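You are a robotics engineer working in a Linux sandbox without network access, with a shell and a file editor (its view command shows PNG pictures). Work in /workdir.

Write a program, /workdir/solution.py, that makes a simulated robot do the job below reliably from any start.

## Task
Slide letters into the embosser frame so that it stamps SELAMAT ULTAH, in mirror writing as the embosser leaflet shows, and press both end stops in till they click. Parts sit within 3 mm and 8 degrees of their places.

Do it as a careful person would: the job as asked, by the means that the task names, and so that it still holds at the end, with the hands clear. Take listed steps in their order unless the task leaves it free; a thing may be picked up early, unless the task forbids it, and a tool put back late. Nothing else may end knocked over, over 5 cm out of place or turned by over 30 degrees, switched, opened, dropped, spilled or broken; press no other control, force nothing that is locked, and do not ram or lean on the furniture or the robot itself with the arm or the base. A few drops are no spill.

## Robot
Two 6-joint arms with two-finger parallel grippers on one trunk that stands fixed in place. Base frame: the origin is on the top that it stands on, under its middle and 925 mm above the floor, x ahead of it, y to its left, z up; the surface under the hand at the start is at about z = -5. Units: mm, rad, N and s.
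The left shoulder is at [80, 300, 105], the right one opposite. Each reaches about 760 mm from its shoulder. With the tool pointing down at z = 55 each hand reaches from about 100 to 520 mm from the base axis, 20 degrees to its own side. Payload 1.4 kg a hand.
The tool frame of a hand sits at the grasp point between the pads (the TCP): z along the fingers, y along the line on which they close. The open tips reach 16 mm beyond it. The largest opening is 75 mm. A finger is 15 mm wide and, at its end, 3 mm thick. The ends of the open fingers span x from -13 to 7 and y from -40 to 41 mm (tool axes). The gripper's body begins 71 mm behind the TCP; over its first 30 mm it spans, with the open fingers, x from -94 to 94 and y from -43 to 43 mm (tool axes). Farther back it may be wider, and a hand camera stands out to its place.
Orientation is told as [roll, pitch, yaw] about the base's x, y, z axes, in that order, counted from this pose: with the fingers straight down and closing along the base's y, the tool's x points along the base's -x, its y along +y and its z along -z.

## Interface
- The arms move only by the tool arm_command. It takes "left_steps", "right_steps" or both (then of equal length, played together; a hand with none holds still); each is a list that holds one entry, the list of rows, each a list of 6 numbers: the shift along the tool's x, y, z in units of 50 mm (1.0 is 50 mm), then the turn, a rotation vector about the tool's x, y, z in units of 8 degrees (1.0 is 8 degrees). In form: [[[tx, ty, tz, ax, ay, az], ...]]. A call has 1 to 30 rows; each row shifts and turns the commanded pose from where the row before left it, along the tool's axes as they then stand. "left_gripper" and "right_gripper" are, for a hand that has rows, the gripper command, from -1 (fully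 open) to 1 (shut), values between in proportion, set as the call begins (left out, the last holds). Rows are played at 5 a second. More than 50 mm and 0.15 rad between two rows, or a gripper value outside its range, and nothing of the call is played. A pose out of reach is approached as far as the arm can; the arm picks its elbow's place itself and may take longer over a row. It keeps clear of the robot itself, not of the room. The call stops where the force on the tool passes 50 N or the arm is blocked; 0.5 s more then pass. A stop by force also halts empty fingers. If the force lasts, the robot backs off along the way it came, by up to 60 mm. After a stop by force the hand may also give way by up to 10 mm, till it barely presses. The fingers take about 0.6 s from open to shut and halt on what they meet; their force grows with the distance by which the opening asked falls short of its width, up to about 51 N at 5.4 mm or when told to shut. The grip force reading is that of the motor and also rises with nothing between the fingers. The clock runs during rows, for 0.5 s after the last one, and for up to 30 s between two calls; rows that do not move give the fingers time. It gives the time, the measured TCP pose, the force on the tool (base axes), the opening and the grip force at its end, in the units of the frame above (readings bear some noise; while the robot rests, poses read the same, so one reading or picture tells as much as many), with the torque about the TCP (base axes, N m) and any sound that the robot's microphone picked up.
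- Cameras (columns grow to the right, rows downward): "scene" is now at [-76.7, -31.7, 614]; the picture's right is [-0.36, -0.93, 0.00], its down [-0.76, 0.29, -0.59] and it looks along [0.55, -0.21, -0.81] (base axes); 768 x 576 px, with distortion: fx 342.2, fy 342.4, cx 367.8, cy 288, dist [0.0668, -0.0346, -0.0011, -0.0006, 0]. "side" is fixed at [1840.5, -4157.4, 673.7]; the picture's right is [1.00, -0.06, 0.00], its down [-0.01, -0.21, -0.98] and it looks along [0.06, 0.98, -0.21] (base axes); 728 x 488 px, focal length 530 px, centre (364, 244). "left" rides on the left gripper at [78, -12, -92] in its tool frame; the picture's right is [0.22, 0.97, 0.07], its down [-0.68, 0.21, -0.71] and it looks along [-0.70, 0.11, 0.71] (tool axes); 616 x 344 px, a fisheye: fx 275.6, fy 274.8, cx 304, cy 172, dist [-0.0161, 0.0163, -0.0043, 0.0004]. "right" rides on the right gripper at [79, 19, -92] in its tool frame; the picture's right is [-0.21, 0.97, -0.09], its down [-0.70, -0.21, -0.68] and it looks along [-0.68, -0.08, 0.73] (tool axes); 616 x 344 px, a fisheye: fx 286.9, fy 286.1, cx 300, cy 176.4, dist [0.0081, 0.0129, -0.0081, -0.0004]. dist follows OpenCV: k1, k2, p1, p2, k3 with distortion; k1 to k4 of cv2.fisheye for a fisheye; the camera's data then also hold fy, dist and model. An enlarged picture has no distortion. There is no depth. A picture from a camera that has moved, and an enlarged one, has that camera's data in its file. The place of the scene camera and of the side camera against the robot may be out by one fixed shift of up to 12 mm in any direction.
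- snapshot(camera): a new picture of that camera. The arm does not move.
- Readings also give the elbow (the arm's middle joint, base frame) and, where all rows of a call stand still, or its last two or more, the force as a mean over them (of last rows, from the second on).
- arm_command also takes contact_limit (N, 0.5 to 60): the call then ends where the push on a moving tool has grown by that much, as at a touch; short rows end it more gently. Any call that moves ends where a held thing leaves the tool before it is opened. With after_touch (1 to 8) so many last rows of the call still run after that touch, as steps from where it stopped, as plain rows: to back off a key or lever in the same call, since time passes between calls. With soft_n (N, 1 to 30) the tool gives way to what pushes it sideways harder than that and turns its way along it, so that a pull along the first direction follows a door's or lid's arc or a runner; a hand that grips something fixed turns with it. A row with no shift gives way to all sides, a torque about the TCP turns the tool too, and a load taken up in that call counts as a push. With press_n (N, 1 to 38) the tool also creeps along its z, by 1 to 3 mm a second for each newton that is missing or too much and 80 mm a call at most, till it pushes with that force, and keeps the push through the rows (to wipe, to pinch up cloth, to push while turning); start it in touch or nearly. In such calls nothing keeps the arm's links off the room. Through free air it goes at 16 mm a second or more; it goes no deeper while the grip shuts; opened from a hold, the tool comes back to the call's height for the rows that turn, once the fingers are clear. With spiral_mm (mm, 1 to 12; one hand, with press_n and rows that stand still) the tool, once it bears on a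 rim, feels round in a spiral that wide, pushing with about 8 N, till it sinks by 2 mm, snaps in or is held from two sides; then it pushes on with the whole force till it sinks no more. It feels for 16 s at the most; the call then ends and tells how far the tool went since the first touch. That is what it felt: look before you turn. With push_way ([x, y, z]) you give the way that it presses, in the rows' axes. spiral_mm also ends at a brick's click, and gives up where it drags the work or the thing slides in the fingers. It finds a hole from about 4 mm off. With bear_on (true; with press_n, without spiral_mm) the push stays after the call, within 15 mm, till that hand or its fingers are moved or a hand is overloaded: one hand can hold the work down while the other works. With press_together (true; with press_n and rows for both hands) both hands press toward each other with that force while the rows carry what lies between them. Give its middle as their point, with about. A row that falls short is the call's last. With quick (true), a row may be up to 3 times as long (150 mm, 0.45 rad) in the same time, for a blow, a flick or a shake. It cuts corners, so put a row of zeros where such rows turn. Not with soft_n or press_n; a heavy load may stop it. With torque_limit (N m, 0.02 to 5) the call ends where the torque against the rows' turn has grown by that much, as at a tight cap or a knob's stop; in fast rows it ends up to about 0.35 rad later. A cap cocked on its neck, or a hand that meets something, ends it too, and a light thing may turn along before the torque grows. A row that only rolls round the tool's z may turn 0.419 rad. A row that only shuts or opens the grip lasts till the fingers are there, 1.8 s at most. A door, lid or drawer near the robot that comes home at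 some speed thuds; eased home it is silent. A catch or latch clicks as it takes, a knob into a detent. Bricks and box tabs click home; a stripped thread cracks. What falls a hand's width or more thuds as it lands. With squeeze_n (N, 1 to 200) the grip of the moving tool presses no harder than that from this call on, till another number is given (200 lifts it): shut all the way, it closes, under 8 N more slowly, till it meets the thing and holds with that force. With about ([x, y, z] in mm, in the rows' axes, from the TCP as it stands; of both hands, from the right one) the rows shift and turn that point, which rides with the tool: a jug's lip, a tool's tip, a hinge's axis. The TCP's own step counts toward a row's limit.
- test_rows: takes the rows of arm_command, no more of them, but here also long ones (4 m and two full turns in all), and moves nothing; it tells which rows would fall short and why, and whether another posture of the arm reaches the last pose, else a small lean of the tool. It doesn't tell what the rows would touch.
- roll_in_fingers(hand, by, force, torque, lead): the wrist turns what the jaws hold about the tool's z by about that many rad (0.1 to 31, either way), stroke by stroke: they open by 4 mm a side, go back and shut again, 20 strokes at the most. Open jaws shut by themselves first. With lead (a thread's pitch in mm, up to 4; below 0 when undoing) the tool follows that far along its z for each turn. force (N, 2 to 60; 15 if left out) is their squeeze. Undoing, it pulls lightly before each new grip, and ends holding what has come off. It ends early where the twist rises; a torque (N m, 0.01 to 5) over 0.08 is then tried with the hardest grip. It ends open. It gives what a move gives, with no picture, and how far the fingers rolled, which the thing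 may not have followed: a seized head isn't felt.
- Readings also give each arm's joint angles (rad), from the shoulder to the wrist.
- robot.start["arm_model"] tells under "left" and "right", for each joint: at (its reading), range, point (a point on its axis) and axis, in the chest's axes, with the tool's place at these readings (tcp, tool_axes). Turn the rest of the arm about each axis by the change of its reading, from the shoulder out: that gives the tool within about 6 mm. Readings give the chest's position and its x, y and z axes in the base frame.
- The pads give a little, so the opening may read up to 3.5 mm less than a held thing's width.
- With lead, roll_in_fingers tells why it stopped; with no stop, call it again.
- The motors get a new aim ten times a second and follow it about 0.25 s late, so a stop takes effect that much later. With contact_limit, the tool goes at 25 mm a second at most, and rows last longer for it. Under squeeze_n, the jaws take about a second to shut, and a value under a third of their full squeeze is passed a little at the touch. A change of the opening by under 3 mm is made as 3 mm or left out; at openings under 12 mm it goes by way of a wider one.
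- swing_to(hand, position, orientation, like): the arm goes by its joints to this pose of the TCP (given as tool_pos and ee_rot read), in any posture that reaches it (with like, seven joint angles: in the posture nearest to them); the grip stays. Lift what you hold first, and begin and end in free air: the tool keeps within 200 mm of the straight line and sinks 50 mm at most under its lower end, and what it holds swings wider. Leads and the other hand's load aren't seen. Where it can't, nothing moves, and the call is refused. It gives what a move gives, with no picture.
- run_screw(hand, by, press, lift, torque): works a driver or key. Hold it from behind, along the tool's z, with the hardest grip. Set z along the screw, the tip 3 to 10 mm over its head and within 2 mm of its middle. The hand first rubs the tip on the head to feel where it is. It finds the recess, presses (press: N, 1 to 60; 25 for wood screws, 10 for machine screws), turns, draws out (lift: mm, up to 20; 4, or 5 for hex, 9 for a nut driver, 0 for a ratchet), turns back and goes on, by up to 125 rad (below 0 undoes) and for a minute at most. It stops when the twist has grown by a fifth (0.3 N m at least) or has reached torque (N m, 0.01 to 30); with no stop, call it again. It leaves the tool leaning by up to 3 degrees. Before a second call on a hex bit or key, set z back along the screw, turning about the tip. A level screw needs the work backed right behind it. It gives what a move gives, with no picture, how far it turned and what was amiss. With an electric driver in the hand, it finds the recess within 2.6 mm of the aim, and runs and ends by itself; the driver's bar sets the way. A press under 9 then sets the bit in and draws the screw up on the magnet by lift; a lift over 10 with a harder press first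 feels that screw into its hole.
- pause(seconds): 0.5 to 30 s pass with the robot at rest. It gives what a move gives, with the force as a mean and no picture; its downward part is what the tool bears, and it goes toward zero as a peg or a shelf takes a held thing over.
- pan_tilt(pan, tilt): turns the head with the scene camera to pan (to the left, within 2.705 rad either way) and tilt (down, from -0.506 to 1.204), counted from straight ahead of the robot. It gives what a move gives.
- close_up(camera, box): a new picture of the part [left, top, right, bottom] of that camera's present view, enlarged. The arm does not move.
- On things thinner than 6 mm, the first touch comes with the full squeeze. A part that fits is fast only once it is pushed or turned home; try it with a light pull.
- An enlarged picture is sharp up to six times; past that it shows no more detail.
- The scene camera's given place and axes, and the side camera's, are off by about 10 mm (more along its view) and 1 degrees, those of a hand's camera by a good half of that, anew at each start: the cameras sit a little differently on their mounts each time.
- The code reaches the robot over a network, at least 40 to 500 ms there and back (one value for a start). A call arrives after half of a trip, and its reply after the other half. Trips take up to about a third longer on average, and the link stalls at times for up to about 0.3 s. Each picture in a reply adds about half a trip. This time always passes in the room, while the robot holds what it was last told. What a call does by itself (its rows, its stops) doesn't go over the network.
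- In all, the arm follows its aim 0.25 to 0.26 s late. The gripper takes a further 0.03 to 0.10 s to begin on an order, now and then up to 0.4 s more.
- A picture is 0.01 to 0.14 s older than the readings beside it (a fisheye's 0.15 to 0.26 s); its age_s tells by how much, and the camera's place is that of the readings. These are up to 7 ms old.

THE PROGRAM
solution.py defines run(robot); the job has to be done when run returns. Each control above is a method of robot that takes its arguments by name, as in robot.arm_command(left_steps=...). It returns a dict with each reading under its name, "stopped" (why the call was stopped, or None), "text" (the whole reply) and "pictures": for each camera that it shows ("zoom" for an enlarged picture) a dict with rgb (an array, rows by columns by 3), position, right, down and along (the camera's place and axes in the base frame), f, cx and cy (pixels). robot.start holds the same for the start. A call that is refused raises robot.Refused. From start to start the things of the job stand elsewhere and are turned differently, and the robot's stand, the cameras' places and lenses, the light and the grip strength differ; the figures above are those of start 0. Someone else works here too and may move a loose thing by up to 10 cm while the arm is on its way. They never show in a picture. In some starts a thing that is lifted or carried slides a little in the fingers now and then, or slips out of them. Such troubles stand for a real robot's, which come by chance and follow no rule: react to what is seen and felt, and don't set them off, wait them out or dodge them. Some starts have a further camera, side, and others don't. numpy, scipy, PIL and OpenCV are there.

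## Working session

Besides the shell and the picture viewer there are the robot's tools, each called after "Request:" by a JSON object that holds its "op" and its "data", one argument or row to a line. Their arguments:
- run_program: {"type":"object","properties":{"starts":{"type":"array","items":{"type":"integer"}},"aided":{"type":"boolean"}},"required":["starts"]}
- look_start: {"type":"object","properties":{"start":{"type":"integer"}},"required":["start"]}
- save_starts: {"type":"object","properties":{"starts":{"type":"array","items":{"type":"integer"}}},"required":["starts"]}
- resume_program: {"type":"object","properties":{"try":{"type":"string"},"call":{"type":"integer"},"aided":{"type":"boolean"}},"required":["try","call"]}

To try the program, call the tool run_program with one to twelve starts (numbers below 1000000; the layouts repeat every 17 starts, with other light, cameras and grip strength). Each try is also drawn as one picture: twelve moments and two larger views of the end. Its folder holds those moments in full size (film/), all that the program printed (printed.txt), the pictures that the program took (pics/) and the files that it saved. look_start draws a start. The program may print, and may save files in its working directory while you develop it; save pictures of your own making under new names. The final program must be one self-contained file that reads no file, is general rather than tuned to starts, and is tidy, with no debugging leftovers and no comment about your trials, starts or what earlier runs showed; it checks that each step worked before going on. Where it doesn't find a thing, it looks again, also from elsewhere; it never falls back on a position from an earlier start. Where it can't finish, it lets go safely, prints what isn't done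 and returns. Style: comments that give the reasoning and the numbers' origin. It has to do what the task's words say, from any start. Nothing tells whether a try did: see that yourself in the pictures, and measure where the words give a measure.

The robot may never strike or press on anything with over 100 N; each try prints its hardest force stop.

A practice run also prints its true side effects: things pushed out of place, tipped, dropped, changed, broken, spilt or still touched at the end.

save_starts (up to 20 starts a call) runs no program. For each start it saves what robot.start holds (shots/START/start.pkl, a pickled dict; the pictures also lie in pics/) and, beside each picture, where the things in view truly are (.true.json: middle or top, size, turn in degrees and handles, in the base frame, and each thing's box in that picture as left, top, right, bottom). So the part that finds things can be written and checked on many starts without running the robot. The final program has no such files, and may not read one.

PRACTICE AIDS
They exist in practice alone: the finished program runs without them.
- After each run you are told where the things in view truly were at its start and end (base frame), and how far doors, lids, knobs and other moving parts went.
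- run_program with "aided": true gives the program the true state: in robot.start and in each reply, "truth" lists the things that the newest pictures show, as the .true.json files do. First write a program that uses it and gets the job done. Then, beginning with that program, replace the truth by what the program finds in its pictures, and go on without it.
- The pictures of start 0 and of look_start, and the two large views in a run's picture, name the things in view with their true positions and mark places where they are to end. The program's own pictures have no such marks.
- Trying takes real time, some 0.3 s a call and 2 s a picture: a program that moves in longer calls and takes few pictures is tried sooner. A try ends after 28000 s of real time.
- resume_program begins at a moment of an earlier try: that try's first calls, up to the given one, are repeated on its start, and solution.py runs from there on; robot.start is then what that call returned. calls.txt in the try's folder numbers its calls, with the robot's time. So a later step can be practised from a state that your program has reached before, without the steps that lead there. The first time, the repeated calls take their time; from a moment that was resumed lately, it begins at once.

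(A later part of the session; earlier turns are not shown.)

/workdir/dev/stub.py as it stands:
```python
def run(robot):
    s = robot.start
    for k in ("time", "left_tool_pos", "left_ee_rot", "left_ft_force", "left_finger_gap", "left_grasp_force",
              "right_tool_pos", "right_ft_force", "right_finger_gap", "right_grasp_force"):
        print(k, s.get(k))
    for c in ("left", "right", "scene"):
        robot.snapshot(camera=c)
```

Request:
{"op": "resume_program", "data": {
  "try": "025_start1013",
  "call": 443
}}

```text
start 1013: the program ran to its end; ended at 583 s after 3 calls; force stops 0; side effects: the hand isn't clear of em u1; picture: runs/027_start1013/film.png
truly, at the start (base frame, mm): letter s tile middle [496.0, -183.0, 15.0], turned -24.0 degrees; letter e tile middle [445.0, 14.0, 15.0], turned 14.0 degrees; letter l tile middle [380.0, -215.0, 15.0], turned -110.0 degrees; letter a tile middle [526.0, 89.0, 15.0], turned -15.0 degrees; letter m tile middle [530.0, -96.0, 15.0], turned -23.0 degrees; letter a tile middle [481.0, 33.0, 15.0], turned -4.0 degrees; letter t tile middle [254.0, 162.0, 15.0], turned -48.0 degrees; letter u tile middle [365.0, 223.0, 15.0], turned -12.0 degrees; letter a tile middle [485.0, -38.0, 15.0], turned 71.0 degrees; letter l tile middle [253.0, -110.0, 15.0], turned 12.0 degrees; letter t tile middle [302.0, -320.0, 15.0], turned -149.0 degrees; letter h tile middle [263.0, -175.0, 15.0], turned -16.0 degrees; end stop middle [497.0, -274.0, 13.0], turned -136.0 degrees; end stop middle [585.0, -173.0, 2.0], turned 25.0 degrees; letter f tile middle [400.0, -297.0, 15.0], turned -84.0 degrees; letter k tile middle [360.0, 111.0, 15.0], turned -84.0 degrees
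truly, at the end (base frame, mm): letter s tile middle [389.0, -164.0, 28.0], turned 96.0 degrees; letter e tile middle [388.0, -144.0, 28.0], turned -84.0 degrees; letter l tile middle [386.0, -125.0, 28.0], turned -84.0 degrees; letter a tile middle [379.0, -67.0, 28.0], turned -84.0 degrees; letter m tile middle [382.0, -86.0, 28.0], turned -84.0 degrees; letter a tile middle [383.0, -106.0, 28.0], turned -84.0 degrees; letter t tile middle [254.0, 162.0, 15.0], turned -48.0 degrees; letter u tile middle [342.0, -149.0, 28.0], turned -84.0 degrees; letter a tile middle [485.0, -38.0, 15.0], turned 71.0 degrees; letter l tile middle [333.0, -54.0, 28.0], turned -86.0 degrees; letter t tile middle [377.0, -47.0, 28.0], turned -84.0 degrees; letter h tile middle [263.0, -175.0, 15.0], turned -16.0 degrees; end stop middle [376.0, -25.0, 27.0], turned -85.0 degrees; end stop middle [585.0, -173.0, 2.0], turned 25.0 degrees; embosser frame middle [360.0, -94.0, 14.0], turned -84.0 degrees; embosser board middle [390.0, -92.0, 2.0], turned -84.0 degrees
time 582.3
left_tool_pos [338.4, -30.0, 45.4]
left_ee_rot [-0.26, 0.02, 0.616]
left_ft_force [1.6, -1.9, 0.2]
left_finger_gap 0.0
left_grasp_force 42.4
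right_tool_pos [213.6, -300.8, 130.0]
right_ft_force [2.3, 0.5, 1.1]
right_finger_gap 12.0
right_grasp_force 0.0
```

Request:
{"op": "resume_program", "data": {
  "try": "025_start1013",
  "call": 451
}}

```text
start 1013: the program ran to its end; ended at 591 s after 3 calls; force stops 0; side effects: the hand isn't clear of em u1; picture: runs/028_start1013/film.png
truly, at the start (base frame, mm): letter s tile middle [496.0, -183.0, 15.0], turned -24.0 degrees; letter e tile middle [445.0, 14.0, 15.0], turned 14.0 degrees; letter l tile middle [380.0, -215.0, 15.0], turned -110.0 degrees; letter a tile middle [526.0, 89.0, 15.0], turned -15.0 degrees; letter m tile middle [530.0, -96.0, 15.0], turned -23.0 degrees; letter a tile middle [481.0, 33.0, 15.0], turned -4.0 degrees; letter t tile middle [254.0, 162.0, 15.0], turned -48.0 degrees; letter u tile middle [365.0, 223.0, 15.0], turned -12.0 degrees; letter a tile middle [485.0, -38.0, 15.0], turned 71.0 degrees; letter l tile middle [253.0, -110.0, 15.0], turned 12.0 degrees; letter t tile middle [302.0, -320.0, 15.0], turned -149.0 degrees; letter h tile middle [263.0, -175.0, 15.0], turned -16.0 degrees; end stop middle [497.0, -274.0, 13.0], turned -136.0 degrees; end stop middle [585.0, -173.0, 2.0], turned 25.0 degrees; letter f tile middle [400.0, -297.0, 15.0], turned -84.0 degrees; letter k tile middle [360.0, 111.0, 15.0], turned -84.0 degrees
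truly, at the end (base frame, mm): letter s tile middle [389.0, -164.0, 28.0], turned 96.0 degrees; letter e tile middle [388.0, -145.0, 28.0], turned -84.0 degrees; letter l tile middle [386.0, -125.0, 28.0], turned -84.0 degrees; letter a tile middle [379.0, -67.0, 28.0], turned -84.0 degrees; letter m tile middle [382.0, -86.0, 28.0], turned -84.0 degrees; letter a tile middle [383.0, -106.0, 28.0], turned -84.0 degrees; letter t tile middle [254.0, 162.0, 15.0], turned -48.0 degrees; letter u tile middle [342.0, -149.0, 28.0], turned -84.0 degrees; letter a tile middle [485.0, -38.0, 15.0], turned 71.0 degrees; letter l tile middle [335.0, -65.0, 28.0], turned -84.0 degrees; letter t tile middle [377.0, -47.0, 28.0], turned -84.0 degrees; letter h tile middle [263.0, -175.0, 15.0], turned -16.0 degrees; end stop middle [376.0, -25.0, 27.0], turned -85.0 degrees; end stop middle [585.0, -173.0, 2.0], turned 25.0 degrees; embosser frame middle [360.0, -94.0, 14.0], turned -84.0 degrees; embosser board middle [390.0, -92.0, 2.0], turned -84.0 degrees
time 590.3
left_tool_pos [339.0, -41.0, 47.4]
left_ee_rot [-0.267, 0.018, 0.618]
left_ft_force [1.3, -2.0, 0.3]
left_finger_gap 0.0
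left_grasp_force 42.4
right_tool_pos [213.6, -300.8, 130.0]
right_ft_force [2.2, 0.5, 1.1]
right_finger_gap 12.0
right_grasp_force 0.0
```

```bash
cd /workdir && cp dev/old/solution_024.py solution.py && md5sum solution.py && ls runs | tail -3 && python - <<'EOF'
import re
L=[l.split() for l in open('runs/024_start1002/calls.txt')]
s=''.join({'close_up':'c','arm_command':'a'}.get(l[3],'S') for l in L)
print(' '.join(f"{m.start()+1}:{m.group()[0]}{len(m.group())}" for m in re.finditer(r'a+|c+',s) if 470<m.start()<530))
print(''.join(open('runs/024_start1002/calls.txt').readlines()[488:512]))
EOF
```

```text
df5dff36a68dbb234f3adb62d2eda046  solution.py
026_start1013
027_start1013
028_start1013
472:c1 473:a5 478:c1 479:a7 486:c1 487:a2 489:c1 490:a4 494:c1 495:a7 502:c1 503:a6 509:c3 512:a2 514:c1 515:a5 520:c1 521:a1 522:c1 523:a2 525:c1 526:a5
489 895.6 s close_up
490 898.2 s arm_command
491 899.5 s arm_command
492 901.4 s arm_command
493 906.6 s arm_command
494 907.2 s close_up
495 909.4 s arm_command
496 910.8 s arm_command
497 912.3 s arm_command
498 914.1 s arm_command
499 915.5 s arm_command
500 917.3 s arm_command
501 919.4 s arm_command
502 920.0 s close_up
503 921.9 s arm_command
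504 923.4 s arm_command
505 924.9 s arm_command
506 926.7 s arm_command
507 928.1 s arm_command
508 929.6 s arm_command
509 930.2 s close_up
510 931.1 s close_up
511 932.0 s close_up
512 939.5 s arm_command
```

```bash
cd /workdir && python - <<'EOF'
import glob
from PIL import Image
ims=[Image.open(glob.glob(f'runs/{d}/pics/*_left.png')[0]).convert('RGB').crop((170,60,450,290)).resize((840,690),Image.LANCZOS) for d in ('027_start1013','028_start1013')]
o=Image.new('RGB',(1680,690))
for i,m in enumerate(ims): o.paste(m,(840*i,0))
o.save('dev/retry1013.png')
EOF
cp dev/stub.py solution.py
```

```text
(no output)
```

Request:
{"op": "resume_program", "data": {
  "try": "024_start1002",
  "call": 501
}}

```text
start 1002: the program ran to its end; ended at 922 s after 3 calls; force stops 0; side effects: em u3 is still touched; picture: runs/029_start1002/film.png
truly, at the start (base frame, mm): letter s tile middle [246.0, 26.0, 18.0], turned 6.0 degrees; letter e tile middle [319.0, 222.0, 18.0], turned -136.0 degrees; letter l tile middle [489.0, -182.0, 18.0], turned 168.0 degrees; letter a tile middle [275.0, -155.0, 18.0], turned -1.0 degrees; letter m tile middle [339.0, -206.0, 18.0], turned -9.0 degrees; letter a tile middle [436.0, -16.0, 18.0], turned -157.0 degrees; letter t tile middle [498.0, -12.0, 18.0], turned -152.0 degrees; letter u tile middle [480.0, 103.0, 18.0], turned -128.0 degrees; letter a tile middle [509.0, -127.0, 18.0], turned 53.0 degrees; letter l tile middle [434.0, -63.0, 18.0], turned 111.0 degrees; letter t tile middle [227.0, 70.0, 18.0], turned 79.0 degrees; letter h tile middle [455.0, -167.0, 18.0], turned -157.0 degrees; end stop middle [271.0, 223.0, 17.0], turned 95.0 degrees; end stop middle [434.0, -356.0, 17.0], turned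 47.0 degrees; letter f tile middle [382.0, -278.0, 18.0], turned -85.0 degrees; letter k tile middle [345.0, 123.0, 18.0], turned -85.0 degrees
truly, at the end (base frame, mm): letter s tile middle [372.0, -148.0, 29.0], turned 95.0 degrees; letter e tile middle [371.0, -128.0, 29.0], turned -85.0 degrees; letter l tile middle [325.0, -113.0, 29.0], turned -85.0 degrees; letter a tile middle [363.0, -52.0, 29.0], turned -84.0 degrees; letter m tile middle [365.0, -71.0, 29.0], turned -85.0 degrees; letter a tile middle [367.0, -90.0, 29.0], turned -85.0 degrees; letter t tile middle [361.0, -33.0, 29.0], turned -84.0 degrees; letter u tile middle [326.0, -133.0, 29.0], turned -85.0 degrees; letter a tile middle [257.0, 68.0, 38.0], turned 160.0 degrees; letter l tile middle [368.0, -109.0, 29.0], turned -85.0 degrees; letter t tile middle [323.0, -94.0, 29.0], turned -85.0 degrees; letter h tile middle [455.0, -167.0, 18.0], turned -157.0 degrees; end stop middle [271.0, 223.0, 17.0], turned 95.0 degrees; end stop middle [359.0, -11.0, 27.0], turned 95.0 degrees; letter k tile middle [345.0, 123.0, 18.0], turned -85.0 degrees; embosser frame middle [344.0, -79.0, 18.0], turned -85.0 degrees
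time 919.4
left_tool_pos [213.5, 302.2, 128.5]
left_ee_rot [0.005, -0.002, 0.004]
left_ft_force [1.9, -0.6, 0.7]
left_finger_gap 0.0
left_grasp_force 37.6
right_tool_pos [252.4, 75.6, 56.1]
right_ft_force [-1.8, -3.3, -0.1]
right_finger_gap 17.3
right_grasp_force 51.9
```

```bash
cd /workdir && cp dev/old/solution_024.py solution.py && md5sum solution.py
```

```text
df5dff36a68dbb234f3adb62d2eda046  solution.py
```

View /workdir/dev/retry1013.png

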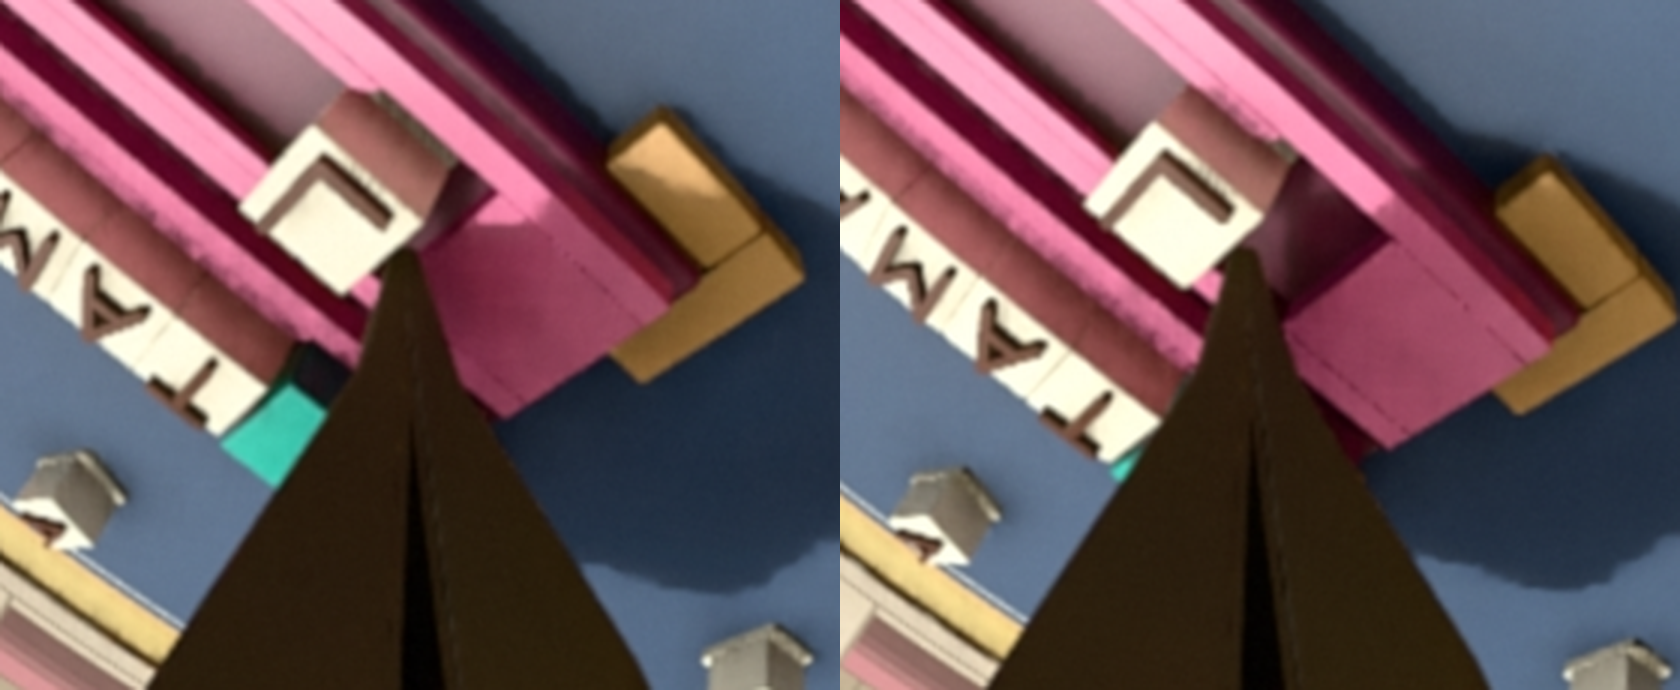

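```bash
cd /workdir && python - <<'EOF'
import glob
from PIL import Image
Image.open(glob.glob('runs/029_start1002/pics/*_right.png')[0]).convert('RGB').crop((150,50,450,300)).resize((900,750),Image.LANCZOS).save('dev/retry1002.png')
EOF
md5sum solution.py runs/024_start1000/solution.py runs/025_start1017/solution.py; wc -l solution.py; python -c "import solution; print(callable(solution.run))"
```

```text
df5dff36a68dbb234f3adb62d2eda046  solution.py
df5dff36a68dbb234f3adb62d2eda046  runs/024_start1000/solution.py
df5dff36a68dbb234f3adb62d2eda046  runs/025_start1017/solution.py
2068 solution.py
True
```

View /workdir/dev/retry1002.png

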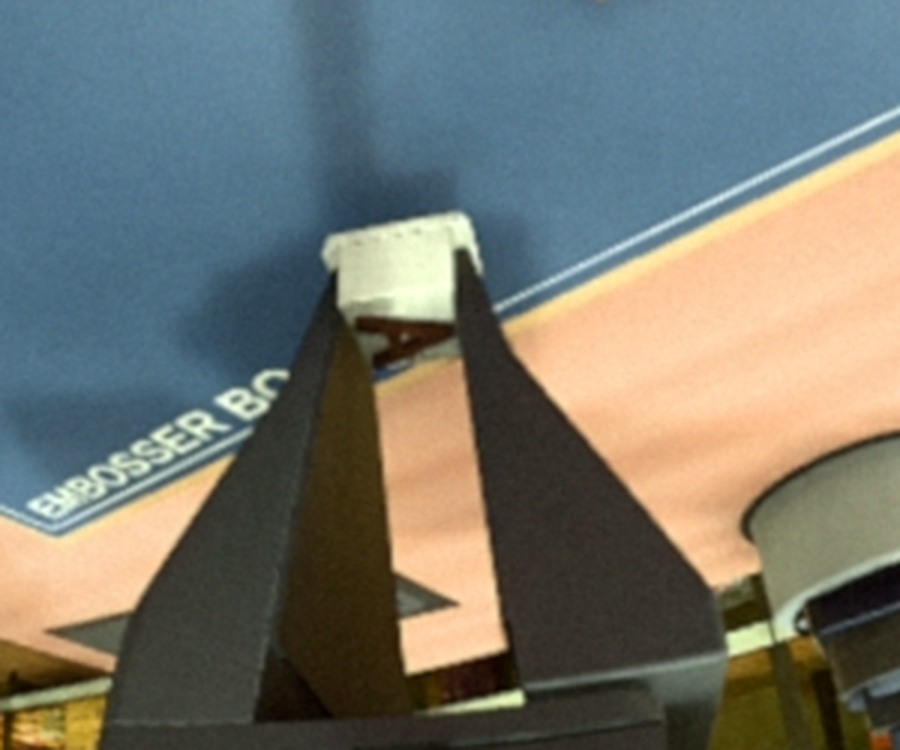

